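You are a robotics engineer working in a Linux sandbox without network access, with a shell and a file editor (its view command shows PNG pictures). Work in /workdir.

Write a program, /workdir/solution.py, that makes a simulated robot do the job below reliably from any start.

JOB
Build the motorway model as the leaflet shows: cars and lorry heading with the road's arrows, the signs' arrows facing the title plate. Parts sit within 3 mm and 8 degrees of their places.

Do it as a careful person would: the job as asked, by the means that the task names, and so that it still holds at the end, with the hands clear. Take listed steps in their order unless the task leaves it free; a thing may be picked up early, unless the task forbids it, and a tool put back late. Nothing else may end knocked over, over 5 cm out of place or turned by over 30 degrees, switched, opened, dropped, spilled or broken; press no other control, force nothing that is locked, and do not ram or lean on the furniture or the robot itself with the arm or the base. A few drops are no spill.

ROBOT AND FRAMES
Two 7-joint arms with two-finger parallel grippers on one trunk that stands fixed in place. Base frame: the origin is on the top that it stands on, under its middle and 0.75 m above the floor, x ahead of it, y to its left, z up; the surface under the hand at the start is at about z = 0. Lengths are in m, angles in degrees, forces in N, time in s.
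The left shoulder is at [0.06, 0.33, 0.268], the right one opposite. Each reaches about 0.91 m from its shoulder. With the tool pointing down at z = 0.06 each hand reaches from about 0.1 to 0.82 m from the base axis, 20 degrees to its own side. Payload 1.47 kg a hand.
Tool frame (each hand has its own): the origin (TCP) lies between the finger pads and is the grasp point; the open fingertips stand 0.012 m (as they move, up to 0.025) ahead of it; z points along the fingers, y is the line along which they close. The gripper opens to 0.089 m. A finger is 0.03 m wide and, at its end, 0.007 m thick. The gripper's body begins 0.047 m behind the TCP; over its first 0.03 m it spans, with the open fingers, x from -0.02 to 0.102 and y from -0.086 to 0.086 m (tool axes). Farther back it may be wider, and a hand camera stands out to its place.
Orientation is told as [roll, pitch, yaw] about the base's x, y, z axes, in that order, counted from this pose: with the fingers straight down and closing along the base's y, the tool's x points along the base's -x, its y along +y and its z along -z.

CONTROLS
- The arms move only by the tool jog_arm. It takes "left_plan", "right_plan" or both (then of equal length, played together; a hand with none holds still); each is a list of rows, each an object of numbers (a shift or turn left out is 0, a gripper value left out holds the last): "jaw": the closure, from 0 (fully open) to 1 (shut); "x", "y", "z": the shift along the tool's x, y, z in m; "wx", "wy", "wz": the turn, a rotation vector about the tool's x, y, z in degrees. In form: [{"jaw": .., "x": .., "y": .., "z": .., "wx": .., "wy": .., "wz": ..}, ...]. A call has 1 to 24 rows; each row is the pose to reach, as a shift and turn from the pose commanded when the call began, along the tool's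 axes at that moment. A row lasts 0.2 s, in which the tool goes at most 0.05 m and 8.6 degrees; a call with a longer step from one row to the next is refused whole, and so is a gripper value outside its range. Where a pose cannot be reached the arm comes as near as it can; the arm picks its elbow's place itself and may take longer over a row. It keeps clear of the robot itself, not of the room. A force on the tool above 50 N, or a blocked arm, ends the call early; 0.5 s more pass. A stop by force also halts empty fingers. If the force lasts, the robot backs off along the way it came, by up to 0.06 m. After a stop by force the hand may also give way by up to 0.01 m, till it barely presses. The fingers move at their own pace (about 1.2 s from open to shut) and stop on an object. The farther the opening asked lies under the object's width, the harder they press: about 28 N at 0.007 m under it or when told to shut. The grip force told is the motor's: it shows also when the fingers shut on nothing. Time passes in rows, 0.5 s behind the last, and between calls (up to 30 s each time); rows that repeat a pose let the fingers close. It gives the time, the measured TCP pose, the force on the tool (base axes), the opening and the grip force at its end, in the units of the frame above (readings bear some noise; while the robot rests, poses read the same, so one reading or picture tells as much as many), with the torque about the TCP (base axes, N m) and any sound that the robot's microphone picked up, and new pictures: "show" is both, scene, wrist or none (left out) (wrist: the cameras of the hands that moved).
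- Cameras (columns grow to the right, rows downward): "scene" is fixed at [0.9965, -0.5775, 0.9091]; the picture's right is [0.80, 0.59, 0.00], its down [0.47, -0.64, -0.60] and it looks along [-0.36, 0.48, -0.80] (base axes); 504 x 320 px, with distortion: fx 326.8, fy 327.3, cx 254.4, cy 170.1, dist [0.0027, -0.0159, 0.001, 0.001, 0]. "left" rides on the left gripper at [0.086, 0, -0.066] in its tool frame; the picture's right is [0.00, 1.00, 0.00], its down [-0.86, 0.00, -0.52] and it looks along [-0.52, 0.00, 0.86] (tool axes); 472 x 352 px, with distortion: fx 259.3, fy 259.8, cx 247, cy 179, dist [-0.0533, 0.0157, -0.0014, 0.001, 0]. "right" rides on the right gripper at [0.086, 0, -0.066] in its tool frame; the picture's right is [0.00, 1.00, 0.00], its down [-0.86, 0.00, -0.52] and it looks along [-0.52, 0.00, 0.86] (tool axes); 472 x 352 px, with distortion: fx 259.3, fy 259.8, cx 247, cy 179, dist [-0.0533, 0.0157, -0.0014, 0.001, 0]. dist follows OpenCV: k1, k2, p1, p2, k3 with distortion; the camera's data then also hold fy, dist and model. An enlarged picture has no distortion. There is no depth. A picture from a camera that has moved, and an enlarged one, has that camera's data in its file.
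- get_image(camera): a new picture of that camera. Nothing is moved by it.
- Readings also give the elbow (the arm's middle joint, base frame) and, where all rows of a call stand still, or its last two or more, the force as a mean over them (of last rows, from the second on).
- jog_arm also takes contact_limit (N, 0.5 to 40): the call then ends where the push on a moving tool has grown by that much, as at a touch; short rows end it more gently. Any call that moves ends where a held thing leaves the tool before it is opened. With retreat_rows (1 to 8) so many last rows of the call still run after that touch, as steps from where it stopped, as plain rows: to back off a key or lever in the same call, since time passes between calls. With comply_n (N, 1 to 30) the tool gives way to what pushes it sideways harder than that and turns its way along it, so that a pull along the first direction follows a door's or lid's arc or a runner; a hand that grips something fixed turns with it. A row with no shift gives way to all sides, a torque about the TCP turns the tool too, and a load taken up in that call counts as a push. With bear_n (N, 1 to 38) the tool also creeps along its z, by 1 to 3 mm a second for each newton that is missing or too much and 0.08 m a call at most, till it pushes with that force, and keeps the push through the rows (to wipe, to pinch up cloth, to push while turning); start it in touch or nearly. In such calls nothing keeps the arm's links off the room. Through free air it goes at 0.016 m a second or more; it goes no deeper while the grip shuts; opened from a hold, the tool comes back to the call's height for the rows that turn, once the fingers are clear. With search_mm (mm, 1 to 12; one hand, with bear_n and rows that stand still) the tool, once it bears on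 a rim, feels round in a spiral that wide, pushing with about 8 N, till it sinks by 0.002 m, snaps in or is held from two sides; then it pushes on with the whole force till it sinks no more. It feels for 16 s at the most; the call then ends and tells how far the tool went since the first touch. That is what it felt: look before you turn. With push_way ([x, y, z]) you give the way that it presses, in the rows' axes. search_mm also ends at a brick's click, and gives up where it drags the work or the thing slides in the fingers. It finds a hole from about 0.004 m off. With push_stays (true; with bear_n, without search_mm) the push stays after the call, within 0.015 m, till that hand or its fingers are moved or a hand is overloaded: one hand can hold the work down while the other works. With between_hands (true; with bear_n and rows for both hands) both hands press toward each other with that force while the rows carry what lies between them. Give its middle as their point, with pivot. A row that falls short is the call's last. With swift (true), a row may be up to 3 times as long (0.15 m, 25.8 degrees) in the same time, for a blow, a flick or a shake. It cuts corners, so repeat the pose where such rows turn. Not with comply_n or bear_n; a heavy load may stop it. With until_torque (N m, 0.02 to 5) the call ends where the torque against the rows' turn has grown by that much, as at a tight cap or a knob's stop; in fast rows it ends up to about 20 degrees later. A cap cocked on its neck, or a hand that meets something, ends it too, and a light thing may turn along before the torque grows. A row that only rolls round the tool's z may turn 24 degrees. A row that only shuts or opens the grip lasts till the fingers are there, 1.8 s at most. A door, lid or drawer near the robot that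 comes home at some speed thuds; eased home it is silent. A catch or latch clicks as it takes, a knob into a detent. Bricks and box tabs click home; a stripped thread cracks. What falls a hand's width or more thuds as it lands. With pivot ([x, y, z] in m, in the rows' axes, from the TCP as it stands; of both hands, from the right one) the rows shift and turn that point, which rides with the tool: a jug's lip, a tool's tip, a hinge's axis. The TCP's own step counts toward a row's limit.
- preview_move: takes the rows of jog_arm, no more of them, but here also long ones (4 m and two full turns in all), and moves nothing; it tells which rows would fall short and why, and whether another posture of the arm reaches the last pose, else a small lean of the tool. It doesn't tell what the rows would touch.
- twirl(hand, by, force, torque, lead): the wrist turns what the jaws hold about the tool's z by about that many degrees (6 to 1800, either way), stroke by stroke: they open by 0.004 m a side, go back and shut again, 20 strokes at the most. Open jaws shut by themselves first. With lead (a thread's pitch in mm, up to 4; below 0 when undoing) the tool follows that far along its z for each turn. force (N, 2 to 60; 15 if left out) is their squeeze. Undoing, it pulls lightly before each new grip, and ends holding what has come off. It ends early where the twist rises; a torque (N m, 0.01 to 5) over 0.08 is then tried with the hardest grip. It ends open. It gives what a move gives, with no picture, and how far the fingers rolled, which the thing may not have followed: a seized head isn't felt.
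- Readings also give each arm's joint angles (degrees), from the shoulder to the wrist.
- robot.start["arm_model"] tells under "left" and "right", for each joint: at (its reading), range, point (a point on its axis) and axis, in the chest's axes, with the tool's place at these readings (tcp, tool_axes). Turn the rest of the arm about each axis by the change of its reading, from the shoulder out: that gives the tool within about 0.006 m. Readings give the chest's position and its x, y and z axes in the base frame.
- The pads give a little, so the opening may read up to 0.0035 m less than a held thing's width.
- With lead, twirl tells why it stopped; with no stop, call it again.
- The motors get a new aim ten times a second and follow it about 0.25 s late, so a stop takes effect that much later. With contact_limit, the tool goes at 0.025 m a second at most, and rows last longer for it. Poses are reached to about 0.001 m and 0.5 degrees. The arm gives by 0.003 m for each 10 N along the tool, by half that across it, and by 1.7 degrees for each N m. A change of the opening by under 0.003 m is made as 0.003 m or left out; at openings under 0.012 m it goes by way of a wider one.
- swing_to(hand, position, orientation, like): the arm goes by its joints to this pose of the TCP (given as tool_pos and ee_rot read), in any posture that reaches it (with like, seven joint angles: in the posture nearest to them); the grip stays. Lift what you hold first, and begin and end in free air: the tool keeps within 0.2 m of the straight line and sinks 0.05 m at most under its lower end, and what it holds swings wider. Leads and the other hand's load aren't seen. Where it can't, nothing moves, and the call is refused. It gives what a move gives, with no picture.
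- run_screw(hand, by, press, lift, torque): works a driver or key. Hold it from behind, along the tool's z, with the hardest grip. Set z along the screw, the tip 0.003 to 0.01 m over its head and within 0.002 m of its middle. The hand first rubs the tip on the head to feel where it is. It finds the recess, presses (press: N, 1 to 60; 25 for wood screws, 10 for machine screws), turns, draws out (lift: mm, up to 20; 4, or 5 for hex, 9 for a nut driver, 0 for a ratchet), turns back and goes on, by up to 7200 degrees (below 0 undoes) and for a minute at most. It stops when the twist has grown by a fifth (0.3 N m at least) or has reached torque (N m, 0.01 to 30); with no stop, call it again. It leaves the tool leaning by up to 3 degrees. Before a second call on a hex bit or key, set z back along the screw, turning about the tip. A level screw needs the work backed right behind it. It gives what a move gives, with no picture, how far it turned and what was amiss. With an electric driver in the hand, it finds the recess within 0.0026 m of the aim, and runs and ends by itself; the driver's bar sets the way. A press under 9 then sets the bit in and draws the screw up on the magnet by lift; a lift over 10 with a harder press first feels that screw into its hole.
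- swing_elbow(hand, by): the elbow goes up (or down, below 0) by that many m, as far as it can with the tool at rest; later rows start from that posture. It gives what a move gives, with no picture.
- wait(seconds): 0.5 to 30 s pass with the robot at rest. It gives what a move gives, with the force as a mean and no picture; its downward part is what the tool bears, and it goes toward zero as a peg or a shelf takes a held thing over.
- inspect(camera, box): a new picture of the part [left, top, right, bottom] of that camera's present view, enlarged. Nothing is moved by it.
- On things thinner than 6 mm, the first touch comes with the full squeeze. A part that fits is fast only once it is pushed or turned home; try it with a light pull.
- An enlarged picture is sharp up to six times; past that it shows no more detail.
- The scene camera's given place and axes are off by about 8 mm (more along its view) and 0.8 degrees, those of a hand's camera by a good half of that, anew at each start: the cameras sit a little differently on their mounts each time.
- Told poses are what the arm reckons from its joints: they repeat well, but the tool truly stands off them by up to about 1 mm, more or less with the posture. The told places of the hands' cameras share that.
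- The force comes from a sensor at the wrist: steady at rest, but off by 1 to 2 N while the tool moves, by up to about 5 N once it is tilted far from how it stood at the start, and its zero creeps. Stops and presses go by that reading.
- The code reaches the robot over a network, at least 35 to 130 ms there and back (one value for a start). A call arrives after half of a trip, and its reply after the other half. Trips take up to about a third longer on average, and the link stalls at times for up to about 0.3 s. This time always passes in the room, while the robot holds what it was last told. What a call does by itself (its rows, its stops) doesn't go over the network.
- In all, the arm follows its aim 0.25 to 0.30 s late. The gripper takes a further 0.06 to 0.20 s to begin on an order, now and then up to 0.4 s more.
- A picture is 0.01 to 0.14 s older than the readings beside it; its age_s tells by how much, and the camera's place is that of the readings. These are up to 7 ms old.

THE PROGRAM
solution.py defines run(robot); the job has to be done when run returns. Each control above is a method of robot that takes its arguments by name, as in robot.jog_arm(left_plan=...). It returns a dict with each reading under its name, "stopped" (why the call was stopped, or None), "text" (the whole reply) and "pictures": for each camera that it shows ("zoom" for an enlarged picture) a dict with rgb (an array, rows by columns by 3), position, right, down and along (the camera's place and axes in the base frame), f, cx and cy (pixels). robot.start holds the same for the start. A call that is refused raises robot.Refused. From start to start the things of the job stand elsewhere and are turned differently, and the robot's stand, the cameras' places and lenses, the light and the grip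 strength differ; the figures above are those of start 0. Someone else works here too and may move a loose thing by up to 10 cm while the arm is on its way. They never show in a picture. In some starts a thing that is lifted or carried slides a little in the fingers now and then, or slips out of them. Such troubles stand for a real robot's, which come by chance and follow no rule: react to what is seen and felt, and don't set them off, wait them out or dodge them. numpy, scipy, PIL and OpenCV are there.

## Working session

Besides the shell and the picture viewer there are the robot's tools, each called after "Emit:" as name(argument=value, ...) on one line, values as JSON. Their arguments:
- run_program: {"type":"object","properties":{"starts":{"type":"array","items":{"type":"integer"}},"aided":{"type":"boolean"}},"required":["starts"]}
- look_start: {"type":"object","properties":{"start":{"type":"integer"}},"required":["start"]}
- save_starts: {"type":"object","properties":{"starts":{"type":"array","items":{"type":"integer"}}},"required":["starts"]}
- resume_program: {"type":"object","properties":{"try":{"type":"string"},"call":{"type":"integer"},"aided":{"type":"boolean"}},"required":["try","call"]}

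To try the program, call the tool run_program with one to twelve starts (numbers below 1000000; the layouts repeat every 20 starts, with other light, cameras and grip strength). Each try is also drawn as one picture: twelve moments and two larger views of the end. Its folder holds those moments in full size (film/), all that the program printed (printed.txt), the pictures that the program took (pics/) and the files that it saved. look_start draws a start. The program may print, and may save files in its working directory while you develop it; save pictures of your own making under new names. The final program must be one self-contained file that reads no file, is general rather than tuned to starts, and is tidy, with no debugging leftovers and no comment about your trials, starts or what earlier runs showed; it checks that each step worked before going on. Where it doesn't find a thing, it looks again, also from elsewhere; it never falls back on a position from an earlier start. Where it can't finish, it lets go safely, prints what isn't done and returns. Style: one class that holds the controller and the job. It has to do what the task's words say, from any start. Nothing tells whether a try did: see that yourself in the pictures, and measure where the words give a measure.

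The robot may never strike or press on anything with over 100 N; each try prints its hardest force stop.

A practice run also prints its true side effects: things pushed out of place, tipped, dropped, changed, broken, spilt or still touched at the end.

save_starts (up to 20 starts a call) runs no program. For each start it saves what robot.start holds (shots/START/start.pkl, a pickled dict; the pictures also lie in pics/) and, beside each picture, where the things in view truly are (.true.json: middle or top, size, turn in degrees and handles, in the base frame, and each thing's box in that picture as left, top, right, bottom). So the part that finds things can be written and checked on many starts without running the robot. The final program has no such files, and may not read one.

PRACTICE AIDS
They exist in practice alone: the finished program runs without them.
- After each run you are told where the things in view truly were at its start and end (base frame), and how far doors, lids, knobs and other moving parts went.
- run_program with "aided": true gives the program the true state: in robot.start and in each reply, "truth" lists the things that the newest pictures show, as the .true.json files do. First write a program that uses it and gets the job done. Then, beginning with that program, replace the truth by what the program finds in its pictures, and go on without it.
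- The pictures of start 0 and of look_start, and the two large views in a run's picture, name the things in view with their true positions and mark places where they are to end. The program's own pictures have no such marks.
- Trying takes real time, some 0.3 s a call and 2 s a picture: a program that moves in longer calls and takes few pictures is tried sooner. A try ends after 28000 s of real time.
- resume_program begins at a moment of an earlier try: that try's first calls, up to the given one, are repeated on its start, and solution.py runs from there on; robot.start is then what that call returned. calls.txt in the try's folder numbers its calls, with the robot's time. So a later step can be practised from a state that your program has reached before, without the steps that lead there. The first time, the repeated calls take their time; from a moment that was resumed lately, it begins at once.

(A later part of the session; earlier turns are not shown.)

```bash
cd /workdir; sed -n 401,800p src/f_builder.py
```

```text
        slope = np.hstack([np.eye(6)] + [-lever * (arm is view.arm) for arm in self.arms])
        noise = np.linalg.inv(found.weights + np.eye(6)) + lever @ doubt(0.5, 0.05) @ lever.T
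        error = offset(self.base.pose, found.pose)
        spread = slope @ self.covariance @ slope.T + noise
        if error @ np.linalg.solve(spread, error) > 60 or self.covariance[2, 2] > MM ** 2:
            self.set_base(levelled(self.base, found.pose))
            self.covariance[:6], self.covariance[:, :6] = 0, 0
            self.covariance[:6, :6] = doubt((30, 30, 0.2), (0.02, 0.02, 5))
            error, spread = offset(self.base.pose, found.pose), slope @ self.covariance @ slope.T + noise
        gain = np.linalg.solve(spread, slope @ self.covariance).T
        self.covariance -= gain @ spread @ gain.T
        steps = (gain @ error).reshape(3, 6)
        self.set_base(nudged(self.base.pose, steps[0]))
        for arm, step in zip(self.arms, steps[1:]):
            arm.lens = nudged(arm.lens, step)
        for view in self.views:
            view.pose = view.told @ view.arm.lens

    def bench_spots(self, parts, step):
        """Points on the floor where some missing parts may be."""
        spots = carry(self.mat.pose, grid((-0.05, 0, 0), (0.29, 0.66), step))
        spots[:, 2] = self.floor(spots)
        likely = np.zeros(len(spots), bool)
        for part in parts:
            if part.last is None:
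                likely |= spots[:, 2] < BASE_TOP
            else:
                distance = np.linalg.norm(spots[:, :2] - middle_of(part.shape, part.last)[:2], axis=1)
                likely |= distance < SEARCH_REACH[part.searches]
        return spots[likely & (box_gap(carry(inverse(self.leaflet.pose), spots), LEAFLET_BULK) > 0)]

    def survey(self, spots):
        """Views that show each spot, and those near the mat twice, as far as the arms get them."""
        first, looks = self.pictures, np.zeros(len(spots), int)
        near = box_gap(carry(inverse(self.mat.pose), spots), self.mat.shape.box) < 0.09
        for arm in sorted(self.arms, key=lambda arm: arm.parked):
            own = spots[:, 1] * arm.points[0, 1] >= 0
            if own.sum() < 0.25 * len(spots) and len(spots) < 200 or not own.any():
                continue
            self.open_to(arm, FULL_OPENING)
            targets = spots[own][np.unique(np.floor(spots[own] / 0.07), axis=0, return_index=True)[1]]
            tools = viewpoints(targets, 0.35, (0, 14, 28), 30)
            costs, joints = self.hardship(arm, tools, gripper(FULL_OPENING), 0.04)
            tools, joints, costs = (values[np.isfinite(costs)] for values in (tools, joints, costs))
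            shown = in_survey_view(carry(inverse(tools @ arm.mount), spots))
            while len(tools):
                gains = shown @ (own * ((looks == 0) * (1.5 + 1.5 * near) + (looks == 1) * near))
                best = np.argmax(gains / (2 + costs + 0.2 * np.abs(joints - arm.joints).max(1)))
                if gains[best] < min(30, 0.4 * own.sum()):
                    break
                if self.attempt(self.travel, arm, tools[best]):
                    looks += sees(self.staged(self.picture(arm, 1.3)), spots + 0.02 * UP, 20)[0]
                shown[apart(tools[best], tools)[0] < 0.05] = False
        return [view for view in self.views if view.number >= first]

    def find_missing(self, place):
        """Searches ever more widely for parts that are not on the map."""
        if all(part.name != place.name for part in self.loose()):
            for part in self.missing():
                part.searches = min(part.searches, len(SEARCH_REACH) - 1)
        while parts := [part for part in self.missing() if part.searches < len(SEARCH_REACH)]:
            views = self.survey(self.bench_spots(parts, 0.03))
            if all(part.last is None for part in self.parts):
                views = self.views
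                guesses = [self.mat.pose @ shift(y=y) for y in (0, 0.04, -0.04)]
                found = best_fit(self.mat.shape, guesses, [self.staged(view) for view in views],
                                 (30, 30, 1), (0.1, 0.1, 4), (16, 10, 6, 3, 1.5))
                self.mat.pose = levelled(self.mat, found.pose)
            self.find(parts, views)
            for part in parts:
                part.searches += part.pose is None

    def find(self, parts, views):
        """Puts those of the missing parts on the map that the views show."""
        bare = [Record(**{**vars(view), "clear": None, "blockers": view.blockers + [
            (self.leaflet.shape, self.leaflet.pose)]}) for view in views]
        finds = []
        for name in dict.fromkeys(part.name for part in parts):
            wanted = [part for part in parts if part.name == name]
            part, spots = wanted[0], self.bench_spots(wanted, SEARCH_STEP)
            for other in self.standing():
                spots = spots[box_gap(carry(inverse(other.pose), spots), other.shape.box) > 3 * MM]
            proposals = [proposal for rest, sweep in zip(part.kind.rests, part.kind.sweeps)
                         for proposal in propose(part.shape, rest, sweep,
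                                                 sift(part.shape, rest, spots, bare, SEARCH_STEP),
                                                 bare, SEARCH_STEP)]
            for _, pose in sorted(proposals, key=lambda proposal: -proposal[0])[:6 + 4 * len(wanted)]:
                finds.append((self.refine(part, [pose], self.showing(part, pose, bare)), wanted))
        for found, wanted in sorted(finds, key=lambda find: -find[0].score):
            part = next((part for part in wanted if part.pose is None), None)
            if (part and found.score > FOUND - 0.04 * max(part.searches - 2, 0) and found.share > 0.4
                    and all(overlap(part.shape, found.pose, other.shape, other.pose) < 0.1
                            and overlap(other.shape, other.pose, part.shape, found.pose) < 0.1
                            for other in self.standing())):
                part.pose, part.sure, part.since = found.pose, False, views[0].number

    def showing(self, part, pose, views):
        """The views that have a part at this pose near their camera and in their picture."""
        middle = middle_of(part.shape, pose)
        distances = [np.linalg.norm(view.pose[:3, 3] - middle) for view in views]
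        near = [views[k] for k in np.argsort(distances) if distances[k] < 0.55 and in_picture(
            views[k], project(views[k], carry(inverse(views[k].pose), middle[None]))[0], 0).all()]
        return near[:4]

    def refine(self, part, guesses, views):
        """The best fit of a part near some guesses; if it stands upright, it stands on its floor."""
        found = best_fit(part.shape, guesses, views, (4, 4, 1.5), (5, 5, 10), (3, 2, 1.2, 0.7, 0.5))
        floors = self.floor(carry(found.pose, part.shape.corners))
        if (np.ptp(floors) == 0 and floors[0] < BASE_TOP and found.pose[2, 2] > np.cos(np.radians(5))
                and abs(found.pose[2, 3] - floors[0]) < 3 * MM):
            upright = levelled(Record(rest=shift(z=floors[0])), found.pose)
            found = best_fit(part.shape, [upright], views, (4, 4, 0.3), (0.3, 0.3, 10), (1.5, 0.8, 0.5))
        return found

    def recheck(self, part, view):
        """Finds a loose part anew in a close view, and raises an error if it is not where it was."""
        about = frame(middle_of(part.shape, part.pose))
        tilts = [np.eye(4)] + [turn(axis, angle) for axis in "xy" for angle in (12, -12)]
        found = self.refine(part, [about @ tilt @ inverse(about) @ part.pose for tilt in tilts],
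                            [self.staged(view, part)])
        before, sure = part.pose, part.sure
        if found.score > CERTAIN:
            part.pose = found.pose
        else:
            self.take_off_map(part)
            self.find([part], [view])
            if part.pose is None and found.score > FOUND:
                part.pose = found.pose
        distance, angle = apart(before @ part.kind.turns, before if part.pose is None else part.pose)
        if part.pose is None or distance.min() > 0.012 or angle.min() > 35:
            raise InterruptedError(f"the {part.name} is not where it was")
        part.pose, part.sure = part.pose @ inverse(part.kind.turns[angle.argmin()]), sure

    def review(self, view, but=None):
        """Takes parts off the map that the view should show well and does not."""
        for part in self.standing(but):
            if np.linalg.norm(middle_of(part.shape, part.pose) - view.pose[:3, 3]) < 0.36:
                found = best_fit(part.shape, [part.pose], [self.staged(view, part)], 2, 3, (2, 1, 0.6))
                if found.share > 0.75 and found.score < 0.17:
                    print(f"A {part.name} has left its place.")
                    self.take_off_map(part)

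    def identify(self, part):
        """Settles which way round a part lies, where its outline leaves that open."""
        for looks in range(4):
            views = [self.staged(view, part) for view in self.showing(
                part, part.pose, [view for view in self.views if view.number >= part.since])]
            ways = [self.refine(part, [part.pose @ way], views) for way in part.kind.alike]
            ways.sort(key=lambda way: -way.score - 0.03 * way.pose[2, 2])
            if part.kind.mark:
                marks = [mark_contrast(part.kind, way.pose, views) for way in ways]
                ways = ([way for way, mark in zip(ways, marks) if mark and mark > 0.22]
                        or [way for way, mark in zip(ways, marks) if mark is None] or ways)
            ways = [way for way in ways if way.score > ways[0].score - 0.09]
            if len(ways) == 1 or looks == 3:
                break
            normal = part.kind.mark.normal if part.kind.mark else np.eye(3)[0]
            normals = np.array([way.pose[:3, :3] @ normal for way in ways])
            middle = middle_of(part.shape, part.pose)
            tools = np.concatenate([viewpoints(middle, distance, (10, 35, 50)) for distance in (0.2, 0.27)])
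            eyes = (tools @ shift(*CAMERA))[:, :3, 3]
            facing = (unit(eyes - middle) @ normals.T).max(1)
            clear = unblocked(eyes, middle, self.staged(self.views[-1], part).blockers[1:])
            costs = np.where(clear & (facing > 0.45), 4 * (1 - facing) + self.likeness(tools) / 3, np.inf)
            if not self.attempt(self.look, self.arms, tools, costs, 1.5):
                break
            self.recheck(part, self.views[-1])
        if part.kind.mark and len(ways) > 1:
            ways.sort(key=lambda way: -way.pose[2, 2])
        part.pose, part.sure = ways[0].pose, True

    def look_model_over(self):
        """Sees that every part is still in its place."""
        for side in (1, -1):
            tools = viewpoints(self.base.pose[:3, 3] + 0.03 * UP, 0.3, (15, 30, 45))
            self.review(self.look(self.arms, tools, -2 * side * tools[:, :3, 0] @ self.base.pose[:3, 1], 1.0))

    # ------------------------------------------------------------ planning

    def best_move(self, arm, part, goals, surcharges, limit=np.inf):
        """The cheapest way for an arm to bring a part to one of some poses, if it costs less
        than the limit."""
        best = Record(cost=limit, arm=None)
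        holding = arm.load is part
        for grips in [arm.grips] if holding else grips_of(part.kind):
            boxes = gripper(grips.width, grips.opened, STAND_OFF)
            picks = grips.costs + (0 if holding else
                                   rough_cost(arm, part.shape, part.pose[None], grips, 40)[0] + arm.parked)
            puts = rough_cost(arm, part.shape, goals, grips, 30) + surcharges[:, None]
            rough = picks + puts.min(0)
            for batch in np.array_split(np.argsort(rough)[:1500], 15):
                batch = batch[rough[batch] < best.cost]
                if not len(batch):
                    break
                cost, joints = np.zeros(1), arm.joints[None]
                if not holding:
                    cost, joints = self.hardship(arm, part.pose @ grips.poses[batch], boxes, 0.008, part, 0.07)
                totals = puts[:, batch] + picks[batch] + cost + 0.08 * np.abs(joints - arm.joints).max(1)
                pairs = np.argsort(totals, axis=None)[:200]
                goal, grip = np.unravel_index(pairs[totals.flat[pairs] < best.cost], totals.shape)
                if len(goal):
                    cost, final = self.hardship(arm, goals[goal] @ grips.poses[batch[grip]], boxes, 0.008, part, 0.07)
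                    cost += totals[goal, grip] + 0.08 * np.abs(final - joints[grip]).max(1)
                    k = cost.argmin()
                    if cost[k] < best.cost:
                        best = Record(cost=cost[k], arm=arm, part=part, goal=goals[goal[k]], place=None,
                                      grip=grips.poses[batch[grip[k]]], width=grips.width, opened=grips.opened)
        return best

    def plan(self, place):
        """The move of a part to its place; or to a better place to take it from; or of a part
        that is in the way."""
        holder = self.holder()
        arms = [holder] if holder else self.arms
        parts = [holder.load] if holder else [part for part in self.loose() if part.name == place.name]
        best = Record(cost=np.inf, arm=None)
        for part, arm in product(parts, arms):
            if part.name == place.name:
                goals = self.base.pose @ place.pose @ part.kind.turns
                move = self.best_move(arm, part, goals, np.zeros(len(goals)), best.cost)
                if move.arm:
                    best, best.place = move, place
        for part in parts:
            if best.cost > 6 + 10 * part.stagings:
                move = self.plan_rest(arms, part, best.cost, 4 + 10 * part.stagings)
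                best = move if move.arm else best
        if parts and not best.arm and not holder:
            for other in sorted(self.loose(), key=lambda other: apart(other.pose, parts[0].pose)[0]):
                if not best.arm and not other.stagings and apart(other.pose, parts[0].pose)[0] < 0.2:
                    best = self.plan_rest(arms, other)
        return best

    def free_spots(self, arm, part):
        """The three best spots on the mat for an arm to put a part down, with their costs."""
        radius = np.linalg.norm(part.shape.size[:2]) / 2
        spots = carry(self.mat.pose, grid(0, self.mat.shape.size[:2] / 2 - min(radius + 0.01, 0.05), 0.02))
        gap = np.min([box_gap(carry(inverse(thing.pose), spots + 0.01 * UP), thing.shape.box)
                      for thing in (self.base, *self.standing(part))], axis=0)
        costs = np.where(gap > radius + 0.008, 3 * shortfall(gap / (radius + 0.045)), np.inf)
        builder = min(self.arms, key=lambda arm: np.linalg.norm(arm.points[0] - self.base.pose[:3, 3]))
        for shoulder in (arm.points[0], builder.points[0]):
            costs += ((np.linalg.norm((spots - shoulder)[:, :2], axis=1) - 0.48) / 0.2) ** 4
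        for _ in range(3):
            best = costs.argmin()
            yield spots[best], costs[best]
            costs[np.linalg.norm(spots - spots[best], axis=1) < 0.06] = np.inf

    def plan_rest(self, arms, part, limit=np.inf, surcharge=0.0):
        """The cheapest move of a part to a free spot, best of all upright."""
        rests = np.array(part.kind.rests + part.kind.leans)
        worse = np.array([0.0] + [8.0] * (len(part.kind.rests) - 1) + [2.0] * len(part.kind.leans))
        rests = (turn("z", np.arange(0, 360, 30))[:, None] @ rests).reshape(-1, 4, 4)
        best = Record(cost=limit, arm=None)
        for arm in arms:
            for spot, cost in self.free_spots(arm, part):
                move = self.best_move(arm, part, frame(spot) @ rests,
                                      np.tile(worse, 12) + cost + surcharge, best.cost)
                best = move if move.arm else best
        return best

    # ------------------------------------------------------------ handling

    def stand_off(self, part, grip):
        """The grip, drawn back to where the camera has a good view of the part."""
        return grip @ shift(z=middle_of(part.shape, inverse(grip))[2] - STAND_OFF)

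    def pick(self, move):
        arm, part = move.arm, move.part
        self.open_to(arm, move.opened)
        self.travel(arm, part.pose @ self.stand_off(part, move.grip))
        view = self.picture(arm, 1.25)
        self.recheck(part, view)
        self.review(view, part)
        above, tool = part.pose @ self.stand_off(part, move.grip), part.pose @ move.grip
        boxes = gripper(move.width, move.opened, STAND_OFF)
        if self.hardship(arm, tool[None], boxes, 0.008, part)[0][0] > move.cost + 2:
            raise InterruptedError(f"the {part.name} needs another grip")
        stopped = self.jog(arm, [above, tool], contact_limit=6)
        if not stopped:
            self.play(arm, [{"jaw": 1.0}])
        if stopped or not -4.5 * MM < arm.opening - move.width < 3 * MM:
            trouble = stopped or f"the fingers shut to {arm.opening / MM:.0f} mm"
            arm.failures.append(tool)
            self.open_to(arm, max(move.opened, arm.opening + 0.006 * (not stopped)))
            self.jog(arm, [above])
            self.recheck(part, self.picture(arm, 1.25))
            raise InterruptedError(f"no grip on the {part.name}: {trouble}")
        arm.load, arm.held = part, inverse(move.grip)
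        arm.grips = Record(width=move.width, opened=move.opened, poses=move.grip[None], costs=np.zeros(1))
        self.take_off_map(part)

    def check_load(self, arm, view):
        """Sees how the part sits in the fingers, and raises an error if it has left them."""
        part = arm.load
        views = [Record(**{**vars(view), "blockers": view.blockers[:1]})]
        firm = best_fit(part.shape, [arm.pose @ arm.held], views, (1, 0.7, 0.7), (0.7, 1.2, 0.7),
                        (1.5, 1, 0.6, 0.4, 0.3), arm.pose)
        pads = shift(z=fingertip(arm.grips.width) - 0.008)
        slides = [shift(x, 0, z) @ pads @ turn("y", angle) @ inverse(pads)
                  for x, z, angle in product((0, 0.005, -0.005), (0, 0.005), (0, 10, -10))]
        slid = best_fit(part.shape, [arm.pose @ slide @ arm.held for slide in slides], views,
                        (4, 0.7, 4), (0.7, 8, 0.7), (2.5, 1.5, 1, 0.6, 0.4, 0.3), arm.pose)
        found = slid if slid.score > firm.score + 0.04 else firm
        if arm.opening < arm.grips.width - 5 * MM or found.score < 0.2 and arm.opening < 5 * MM:
            arm.load, part.last = None, arm.pose @ arm.held
            raise InterruptedError(f"the {part.name} has slipped out of the fingers")
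        arm.held = inverse(arm.pose) @ found.pose
        arm.grips.poses = inverse(arm.held)[None]
        view.blockers[1:] = [(part.shape, found.pose)]

    def check_base(self, view):
        """The base's pose in a close view; if it has been moved, it is sought and an error raised."""
        found = best_fit(self.base.pegged, [self.base.pose], [self.staged(view)], (2, 2, 0.6),
                         (0.1, 0.1, 0.5), (2.5, 1.5, 0.8, 0.5, 0.3))
        if found.support < 0.35:
            self.sight_base(view.arm)
            raise InterruptedError("the base was not where it had been")
        self.set_base(levelled(self.base, found.pose))
        return found.pose

    def deliver(self, move):
        """Brings the held part to the goal of a move and lets it go there."""
        arm, part, goal = move.arm, move.part, move.goal
        above = shift(z=part.kind.peg_height + 0.012)
        on_base = inverse(self.base.pose) @ goal
        self.travel(arm, above @ goal @ inverse(arm.held))
        for _ in range(3):
            view = self.picture(arm)
            self.check_load(arm, view)
            if move.place:
                goal = self.check_base(view) @ on_base
            tool = goal @ inverse(arm.held)
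            distance, angle = apart(arm.pose, above @ tool)
            if distance < 0.004 and angle < 3:
                break
            boxes = gripper(arm.grips.width, arm.grips.opened, STAND_OFF)
            if np.isinf(self.hardship(arm, tool[None], boxes, 0.008, part)[0][0]):
                raise InterruptedError(f"the {part.name} has slid too far in the fingers")
            self.jog(arm, [above @ tool])
        if move.place:
            self.seat(arm, tool)
        else:
            part.stagings += 1
            self.jog(arm, [shift(z=0.008) @ tool, shift(z=-0.003) @ tool], contact_limit=4)
        self.let_go(arm)
        view = self.picture(arm, 1.25)
        if move.place:
            self.check_seat(part, move.place, goal, view)
        else:
            if 0.5 < goal[2, 2] < 0.99:
                part.pose, part.sure = levelled(Record(rest=shift(z=MAT_TOP)), goal), False
            self.recheck(part, view)
        self.review(view, part)

    def seat(self, arm, tool):
        """Puts the held part on its peg and presses it home."""
        height = arm.load.kind.peg_height
        self.jog(arm, [shift(z=height + 0.003) @ tool])
        self.read(self.robot.wait(seconds=0.5))
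        self.jog(arm, [shift(z=height) @ tool, tool], contact_limit=4)
        down = (-UP @ arm.pose[:3, :3]).tolist()
        if arm.pose[2, 3] - tool[2, 3] > height - 1.5 * MM:
            self.play(arm, [{}] * 4, bear_n=PRESS, search_mm=4, push_way=down)
        else:
            self.play(arm, [{}] * 8, bear_n=PRESS, push_way=down)

    def let_go(self, arm):
        part = arm.load
        self.open_to(arm, arm.grips.opened)
        part.pose, part.since, arm.load = arm.pose @ arm.held, self.pictures, None
        self.jog(arm, [part.pose @ self.stand_off(part, inverse(arm.held))])

    def put_aside(self, arm):
        """Sets the held part down on a free spot, just as it hangs."""
        part, (spot, _) = arm.load, next(self.free_spots(arm, arm.load))
        turned = turn("z", np.arange(0, 360, 15)) @ frame(axes=(arm.pose @ arm.held)[:3, :3])
        tools = np.array([frame(spot) @ resting(part.shape, way) for way in turned]) @ inverse(arm.held)
        high = shift(z=OVER_PARTS + 0.02) @ tools
        best = self.effort(arm, high).argmin()
        self.travel(arm, high[best])
        self.jog(arm, [shift(z=-0.003) @ tools[best]], contact_limit=4)
        self.let_go(arm)
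        self.take_off_map(part)

    def check_seat(self, part, place, goal, view):
        """Sees that a part sits in its place, and raises an error if it does not."""
        found = best_fit(part.shape, [goal, part.pose], [self.staged(view, part)], (1.5, 1.5, 3), 3,
                         (2, 1.2, 0.7, 0.4, 0.3))
        distance, angle = apart(goal, found.pose)
        if found.score < FOUND or distance > 1.6 * MM or angle > 5:
            self.recheck(part, view)
            raise InterruptedError(f"the {part.name} sits {distance / MM:.1f} mm and {angle:.0f} degrees off")
        part.pose, part.place, place.part = goal, place, part
        print(f"The {part.name} is in place.")


def run(robot):
    Builder(robot).run()
```

```bash
cd /workdir; cat tail.py devcfg.py mk.sh; cat dev.py; cat vw.py cl.py; tail -n 3 fk/*.txt
```

```text
import time, pickle, os
def _pp(T): return '(%.1f %.1f %.1f | %.1f %.1f %.1f)'%(*(T[:3,3]*1e3),*Rotation.from_matrix(T[:3,:3]).as_euler('xyz',degrees=True))
def _st(o): return '(%.1f %.1f %.1f | %.1f %.1f %.1f)'%(*(o[:3]*1e3),*np.degrees(o[3:]))
_best=best_fit; _last=[]
def best_fit(*a,**k):
    r=_best(*a,**k); _last.append(r); del _last[:-40]; return r
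class Logged(Builder):
    save=False
    def read(s,reply):
        s.t=reply['t']; s.reply=reply; return super().read(reply)
    def calibrate(s,view,found):
        super().calibrate(view,found); print(' cal',view.arm.name,'sup %.2f'%found.support,_pp(s.base.pose),_pp(view.arm.lens))
    def find_leaflet(s):
        super().find_leaflet(); print(' leaf %.2f'%_last[-1].score,_pp(s.leaflet.pose),'mat',_pp(s.mat.pose))
    def find(s,parts,views):
        t=time.time(); super().find(parts,views)
        print(' find %d views %.0fs:'%(len(views),time.time()-t),', '.join(p.name+(' -' if p.pose is None else ' %d,%d,%d/%d'%(*(middle_of(p.shape,p.pose)[:2]*1e3),heading(p.pose),np.degrees(np.arccos(min(p.pose[2,2],1))))) for p in parts))
    def identify(s,part):
        n=s.pictures; super().identify(part); print(' ident',part.name,s.pictures-n,'looks',_pp(part.pose))
    def plan(s,place):
        t=time.time(); m=super().plan(place)
        if not m.arm: return m
        tilt=lambda T:np.degrees(np.arccos(min(-T[2,2],1)))
        print('t%d p%d plan %s %s cost %.1f w%d tilt %d>%d %s %.1fs'%(s.t,s.pictures,m.part.name,m.arm.name,m.cost,m.width*1e3,tilt(m.part.pose@m.grip) if m.part.pose is not None else -1,tilt(m.goal@m.grip),'' if m.place else 'STAGE '+_pp(m.goal),time.time()-t)); return m
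    def recheck(s,part,view):
        P=part.pose
        try: super().recheck(part,view)
        finally: print(' recheck %.2f'%_last[-1].score,'-' if part.pose is None else _st(offset(P,part.pose)))
    def check_load(s,arm,view):
        H=arm.held
        try: super().check_load(arm,view)
        finally: print(' load w%.1f firm %.2f slid %.2f'%(arm.opening*1e3,_last[-2].score,_last[-1].score),_st(offset(H,arm.held)))
    def check_base(s,view):
        B=s.base.pose
        try: return super().check_base(view)
        finally: print(' base sup %.2f'%_last[-1].support,_st(offset(B,_last[-1].pose)))
    def check_seat(s,part,place,goal,view):
        try: super().check_seat(part,place,goal,view)
        finally: print(' seat %.2f'%_last[-1].score,_st(offset(goal,_last[-1].pose)))
#--run
import re, traceback
class Spy:
    def __init__(s,robot):
        s.r=robot; s.start=robot.start; s.Refused=robot.Refused; s.n=0; s.f=open('dev_calls.txt','w'); s.b=None; s.truth={}; s.t0=time.time(); s.np=0
        os.makedirs('dev',exist_ok=True); pickle.dump(robot.start,open('dev/start.pkl','wb'))
    def __getattr__(s,name):
        def call(**k):
            s.n+=1; t=time.time(); a={q:v for q,v in k.items() if not q.endswith('_plan')}; h=k.get('hand') or k.get('camera')
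            for q in HANDS:
                if q+'_plan' in k: h=q; a['rows']=len(k[q+'_plan']); a['last']={x:round(y,4) for x,y in k[q+'_plan'][-1].items()}
            for q in ('position','orientation','like','push_way','box'):
                if q in a: a[q]=np.round(a[q],3).tolist()
            try: r=getattr(s.r,name)(**k)
            except s.Refused as e:
                print(s.n,name,a,'REFUSED',e,file=s.f,flush=True); print('  refused',name,e); raise
            h=h if h in HANDS else getattr(s,'h','left'); s.h=h
            if 't' not in r: print('%d r%.0f+%.1f'%(s.n,t-s.t0,time.time()-t),name,h,'picture',s.b and s.b.pictures,file=s.f,flush=True)
            else: print('%d t%.1f r%.0f+%.1f'%(s.n,r['t'],t-s.t0,time.time()-t),name,h,a,'->',r[h+'_tool_pos'],r[h+'_ee_rot'],'F',r[h+'_ft_force'],'M',r[h+'_moment'],'w',r[h+'_grip_width'],r[h+'_gripper_force'],'q',r[h+'_joint angles'],'STOP' if r['stopped'] else '',r['stopped'] or '',file=s.f,flush=True)
            extra=[l for l in r.get('text','').split('\n') if not re.match(r'(left_|right_|t:|chest|left joints allow|right joints allow|$)',l)]
            if name not in('get_image','inspect') and extra: print('     TEXT',' | '.join(extra)[:700],file=s.f,flush=True)
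            if r.get('stopped') or 'bear_n' in k: print('  #%d'%s.n,name,{q:v for q,v in a.items() if q in('bear_n','search_mm','contact_limit')},'z %.1f'%(r[h+'_tool_pos'][2]*1e3),'F',r[h+'_ft_force'],'stop:',r['stopped'])
            if r.get('pictures') and s.b:
                b=s.b; key,p=next(iter(r['pictures'].items()))
                pickle.dump(dict(call=s.n,cam=h,pic=dict(p,rgb=cv2.imencode('.png',p['rgb'])[1]),truth=r.get('truth'),base=b.base.pose,mat=b.mat.pose,leaflet=b.leaflet.pose,
                    arms={a.name:dict(lens=a.lens,mount=a.mount,pose=a.pose,opening=a.opening,load=a.load and b.parts.index(a.load) if False else next((i for i,q in enumerate(b.parts) if q is a.load),None),held=getattr(a,'held',None)) for a in b.arms},
                    parts=[(q.name,q.pose,bool(q.place)) for q in b.parts]),open('dev/%03d.pkl'%b.pictures,'wb'))
            return r
        return call
class Real(Logged):
    setbacks=0
    def attempt(s,step,*a):
        ok=super().attempt(step,*a); s.setbacks+=not ok
        if not getattr(s,'ending',0) and (s.setbacks>MAX_SETBACKS or time.time()-s.robot.t0>MAX_REAL): s.ending=1; raise RuntimeError('dev limit')
        return ok
    def work_on(s,place):
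        print('-- call %d real %d'%(s.robot.n,time.time()-s.robot.t0)); super().work_on(place)
def run(robot):
    spy=Spy(robot); b=spy.b=Real(spy); k=int(re.search(r'start(\d+)',os.getcwd()).group(1))
    if k in ONLY: b.places=[p for i,p in enumerate(b.places) if i in ONLY[k]]
    b.run(); print('END t %.0f real %.0f pictures %d setbacks %d'%(b.t,time.time()-spy.t0,b.pictures,b.setbacks))
MAX_SETBACKS=7; MAX_REAL=1700
ONLY={5:[0,1,3,4,5,6,7,8],3:list(range(10,19))}
#!/bin/bash
# mk.sh dev  -> with logging wrapper ; mk.sh -> final
cd /workdir
if [ "$1" = dev ]; then cat src/*.py tail.py devcfg.py > solution.py; else cat src/*.py > solution.py; fi
python3 -c "import ast,sys; ast.parse(open('solution.py').read())" && wc -l solution.py
import sys,glob,pickle,time
for _f in sorted(glob.glob('/workdir/src/*.py')): exec(compile(open(_f).read(),_f,'exec'))
from mont import show
from geo import logs,lab,ortho,tri,onz
np.set_printoptions(precision=3,suppress=True,linewidth=170)
def overlay(view,items,gain=1.3,scale=1):
    im=np.clip(view.rgb*gain,0,255).astype(np.uint8)
    if scale!=1: im=cv2.resize(im,None,fx=scale,fy=scale,interpolation=cv2.INTER_CUBIC)
    for it in items:
        l=outline(it[0],it[1],view)
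        for p in l.pixels: cv2.circle(im,tuple((((p+.5)*scale-.5)*16).astype(int)),10,(255,0,255),-1,cv2.LINE_AA,4)
    return im
def shapefit(fn,P,free,poses,obs,vtrust,ptrust=None,spreads=(2,1,.6,.4,.3,.25),quiet=False,pprior=3.0):
    """obs: list of [instance, view, correction(6)] ; returns P, poses"""
    P=dict(P); P0=dict(P); n=len(free); keys=list(poses); pose0=dict(poses); poses=dict(poses)
    for sp in spreads:
        S=fn(P); D=[]
        for k in free:
            Q=dict(P); Q[k]+=0.003; S2=fn(Q)
            j=cKDTree(np.c_[S2.points,S2.out*2e-4]).query(np.c_[S.points,S.out*2e-4])[1]
            d=(S2.points[j]-S.points)/0.003; d[np.linalg.norm(d,axis=1)>0.012]=0
            D.append((d,(S2.rounding[j]-S.rounding)/0.003))
        N=n+6*len(keys)+6*len(obs); H=np.zeros((N,N)); g=np.zeros(N); sup=[]
        for m,(key,v,c) in enumerate(obs):
            T=nudged(poses[key],c); l=outline(S,T,v)
            if len(l.index)==0: sup.append(0); continue
            sc=max(sp*MM*np.median(l.gain),.9); gap,w=match(v,l,S.brighter[l.index],sc)
            sup.append(np.mean(w*np.exp(-.5*(gap/sc)**2)))
            w=w/(1+(gap/(.8*sc))**2)**2/sc**2
            J=np.zeros((len(gap),N))
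            for a,(d,dr) in enumerate(D):
                J[:,a]=(l.slope[:,:3]*d[l.index]).sum(1)+dr[l.index]*np.where(l.rim,l.gain,(l.slope[:,:3]*S.out[l.index]).sum(1))
            a=n+6*keys.index(key); J[:,a:a+6]=l.slope; b=n+6*len(keys)+6*m; J[:,b:b+6]=l.slope
            H+=J.T@(J*w[:,None]); g+=J.T@(w*gap)
            H[b:b+6,b:b+6]+=vtrust; g[b:b+6]-=vtrust@c
        for m in range(len(obs)):
            b=n+6*len(keys)+6*m; H[b:b+6,b:b+6]+=np.eye(6)
        for a,k in enumerate(free): H[a,a]+=pprior**-2; g[a]+=(P0[k]-P[k])*pprior**-2
        for m,k in enumerate(keys):
            a=n+6*m; W=(ptrust or {}).get(k,trust(5,5)); H[a:a+6,a:a+6]+=W; g[a:a+6]+=W@offset(poses[k],pose0[k])
        C=np.linalg.inv(H); x=C@g
        for a,k in enumerate(free): P[k]+=x[a]
        for m,k in enumerate(keys): poses[k]=nudged(poses[k],x[n+6*m:n+6*m+6])
        for m,o in enumerate(obs): o[2]=o[2]+x[n+6*len(keys)+6*m:][:6]
    if not quiet: print(', '.join('%s=%.2f(%.2f)'%(k,P[k],C[a,a]**.5) for a,k in enumerate(free))); print('support',np.array(sup))
    return P,poses
def pp(T): return '%s rot %s'%(T[:3,3]*1e3,Rotation.from_matrix(T[:3,:3]).as_euler('xyz',degrees=True))
_L=None
def calview(k,i):
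    global _L
    _L=_L or logs(); e=_L[k][i]; v=develop(e['pic']); C=pickle.load(open('/workdir/cal.pkl','rb')).get((k,e['cam']),np.eye(4)); v.pose=v.told@C
    v.pic=dict(e['pic'],position=v.pose[:3,3],right=v.pose[:3,0],down=v.pose[:3,1],along=v.pose[:3,2]); return v
_K=None
def KIT():
    global _K
    _K=_K or kit(); return _K
def rec(run,n):
    """view n of a dev run with the state at that time"""
    d=pickle.load(open(f'/workdir/runs/{run}/dev/{n:03d}.pkl','rb')); p=dict(d['pic'],rgb=cv2.imdecode(d['pic']['rgb'],1)); v=develop(p); a=d['arms'][d['cam']]
    v.pose=v.told@a['lens']; v.tool=v.told@inverse(a['mount']); v.blockers=[(fingers(round(a['opening']/MM)),v.tool)]; v.d=d; v.a=a; v.raw=p['rgb']; v.number=n
    v.things=[(KIT()[q[0]].shape,q[1],q[0]) for q in d['parts'] if q[1] is not None]
    v.load=None if a['load'] is None else (KIT()[d['parts'][a['load']][0]].shape,v.tool@a['held'],d['parts'][a['load']][0])
    return v
def state(run,upto,at=None,keep=True):
    """a Builder with the views 1..upto of a run and the state believed at picture `at`"""
    r=Record(start=pickle.load(open(f'/workdir/runs/{run}/dev/start.pkl','rb')),Refused=KeyError); b=Builder(r)
    d=pickle.load(open(f'/workdir/runs/{run}/dev/{at or upto:03d}.pkl','rb')); b.base.pose,b.mat.pose,b.leaflet.pose=d['base'],d['mat'],d['leaflet']; b.lowest=OVER_PARTS
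    A={a.name:a for a in b.arms}
    for a in b.arms: a.lens=d['arms'][a.name]['lens']
    for n in range(max(1,upto-35),upto+1):
        v=rec(run,n); v.arm=A[v.d['cam']]; v.pose=v.told@v.arm.lens
        if v.load: v.blockers.append(v.load[:2])
        b.views.append(v)
    b.pictures=upto+1
    if keep:
        for p,q in zip(b.parts,d['parts']): p.pose=q[1]
    return b
def crop(v,S,P,s=3,pad=12,raw=False,size=None):
    u=project(v,carry(inverse(v.pose)@P,S.corners))[0]; lo=np.maximum(u.min(0)-pad,0).astype(int); hi=np.minimum(u.max(0)+pad,v.rgb.shape[1::-1]).astype(int)
    im=overlay(v,[] if raw else [(S,P)],1.4,s); return im[lo[1]*s:hi[1]*s,lo[0]*s:hi[0]*s]
from dev import *
# vw.py run n,n,n [cols] [scale]: raw picture with the state that was believed after it
run=sys.argv[1]; ims=[]; sc=float(sys.argv[4]) if len(sys.argv)>4 else 1
for n in map(int,sys.argv[2].split(',')):
    v=rec(run,n); it=[t[:2] for t in v.things]+[(model_base(base_pegs()),v.d['base'])]
    if v.load: it.append(v.load[:2])
    im=overlay(v,it if len(sys.argv)<6 else [],1.5,sc); cv2.putText(im,str(n),(5,15),0,.5,(255,255,0)); ims.append(im)
show('a',ims,int(sys.argv[3]) if len(sys.argv)>3 else 3)
import sys,re
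run=sys.argv[1]; rng=[tuple(map(int,a.split('-'))) for a in sys.argv[2:]]; n=0
for l in open(f'runs/{run}/dev_calls.txt'):
    m=re.match(r'(\d+) ',l)
    if m: n=int(m.group(1))
    if any(a<=n<=b for a,b in rng):
        l=re.sub(r"'(hand|position|orientation|like)': (\[[^\]]*\]|'\w+'),? ?",'',l.rstrip()); l=re.sub(r"'\w+': -?0\.0(, |(?=\}))",'',l); l=l.replace("'",'').replace('jog_arm ','').replace(', ',',')
        l=re.sub(r'stopped in row (\d+) \(\w+ hand\): ',r'r\1 ',l); l=re.sub('the force on the tool changed by as much as was asked.*','TOUCH',l); l=re.sub(r' r\d+\+[\d.]+','',l)
        if '-q' not in sys.argv[0:1]: l=re.sub(r' q \[[^\]]*\]','',l)
        if 'TEXT' in l and 'TOUCH' in l: continue
        print(l[:420])
==> fk/0.txt <==
 seat 0.68 (-0.2 -0.1 0.3 | -0.1 -0.2 0.0)
The model is built.
== layout 0 home 19 robot t 641 cpu 148 pics 98 calls 552 ['jog falls short'] errs [0.2 1.1 0.2 0.1 0.1 0.  0.1 0.  0.3 0.1 0.1 0.2 0.7 0.6 0.3 0.3 0.3 0.3 0.2]

==> fk/1.txt <==
 seat 0.62 (-0.1 -0.1 -0.3 | 0.0 0.3 -0.5)
The model is built.
== layout 1 home 19 robot t 624 cpu 142 pics 105 calls 550 ['hits rack/cloth'] errs [0.2 0.2 0.2 0.7 0.1 0.3 0.  0.1 0.1 0.1 1.8 0.4 0.1 0.6 0.4 3.3 3.6 0.3 0.4 1.3]

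==> fk/10.txt <==
 seat 0.75 (-0.1 0.1 0.2 | 0.1 -0.2 -0.1)
The model is built.
== layout 10 home 19 robot t 629 cpu 142 pics 102 calls 458 ['jog falls short', 'press missed'] errs [0.3 0.3 1.5 0.  1.3 0.2 0.2 0.1 0.1 0.2 0.  0.3 0.1 0.3 0.4 0.3 0.4 0.4 0.1 0.3]

==> fk/14.txt <==
Giving up: the green sign does not get to its place
Not in place: green sign, orange sign, lamp, lamp
== layout 14 home 14 robot t 1252 cpu 243 pics 433 calls 1072 ['hits rack/cloth', 'press missed', 'load hits beam'] errs [0.3 0.2 0.1 0.6 0.2 0.2 0.3 0.3 0.2 0.2 0.7 0.4 0.5 0.3]

==> fk/15.txt <==
Giving up: the hedge does not get to its place
Not in place: hedge, white car, yellow car, red car, lorry, container, tree, tree, tree, post, post, beam, blue sign, green sign, orange sign, lamp, lamp
== layout 15 home 2 robot t 316 cpu 82 pics 57 calls 211 ['hits rack/cloth', 'gripper hits floor'] errs [0.1 0.2]

==> fk/16.txt <==
Giving up: the orange sign does not get to its place
Not in place: orange sign, lamp, lamp
== layout 16 home 15 robot t 626 cpu 278 pics 107 calls 454 ['press missed', 'load hits beam'] errs [0.4 1.9 0.1 0.1 0.7 0.1 0.1 0.1 0.1 0.3 0.3 0.4 0.4 0.3 1.1 0.3]

==> fk/17.txt <==
Giving up: the hedge does not get to its place
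Not in place: hedge, hedge, hedge, white car, yellow car, red car, lorry, container, tree, tree, tree, post, post, beam, blue sign, green sign, orange sign, lamp, lamp
== layout 17 home 1 robot t 335 cpu 148 pics 68 calls 248 ['hits rack/cloth', 'press missed'] errs [1.1]

==> fk/18.txt <==
Giving up: the green sign does not get to its place
Not in place: green sign, orange sign, lamp, lamp
== layout 18 home 15 robot t 1354 cpu 245 pics 461 calls 1154 ['hits rack/cloth', 'press missed', 'load hits beam'] errs [0.7 0.6 3.8 0.5 0.2 0.1 0.1 0.3 0.2 0.2 0.1 0.3 1.  0.3 0.5 0.5]

==> fk/19.txt <==
Giving up: the orange sign does not get to its place
Not in place: orange sign, lamp, lamp
== layout 19 home 16 robot t 715 cpu 369 pics 152 calls 537 ['load hits beam', 'press missed'] errs [0.2 0.9 2.6 2.6 0.7 0.7 0.4 0.3 0.2 0.2 0.3 0.4 0.7 0.4 0.5 0.3 0.3 3.5]

==> fk/2.txt <==
Giving up: the hedge does not get to its place
Not in place: hedge, white car, yellow car, red car, lorry, container, tree, tree, tree, post, post, beam, blue sign, green sign, orange sign, lamp, lamp
== layout 2 home 2 robot t 600 cpu 159 pics 232 calls 512 ['hits rack/cloth'] errs [2.4 0.2]

==> fk/4.txt <==
Giving up: the post does not get to its place
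Not in place: post, beam, blue sign, green sign, orange sign, lamp, lamp
== layout 4 home 12 robot t 612 cpu 139 pics 100 calls 545 [] errs [0.5 1.3 0.1 0.3 0.1 0.3 0.1 0.3 0.2 0.2 0.1 0.7]

==> fk/6.txt <==
 seat 0.72 (-0.4 0.0 0.6 | 0.1 -0.2 -0.1)
The model is built.
== layout 6 home 19 robot t 641 cpu 152 pics 105 calls 573 [] errs [0.4 0.4 0.3 0.4 0.7 0.2 0.2 0.3 0.1 0.1 0.1 0.3 0.9 0.3 0.6 0.4 3.3 0.2 0.4 0.3]

==> fk/7.txt <==
 seat 0.71 (-0.4 -0.1 0.5 | -0.1 -0.2 -0.1)
The model is built.
== layout 7 home 19 robot t 547 cpu 147 pics 90 calls 396 [] errs [0.2 0.4 0.9 0.3 0.4 0.2 0.2 0.  0.2 0.2 0.2 0.4 0.1 0.2 0.5 0.5 0.9 0.2 0.5]

==> fk/8.txt <==
 seat 0.70 (0.5 -0.1 0.5 | 0.1 0.9 -0.0)
The model is built.
== layout 8 home 19 robot t 670 cpu 160 pics 105 calls 456 ['hits rack/cloth', 'press missed', 'load hits beam', 'gripper hits beam'] errs [1.3 1.3 0.3 0.1 0.1 0.2 0.1 0.2 0.2 0.2 0.1 2.2 0.4 0.3 3.1 0.4 0.4 0.2 3.2]
```

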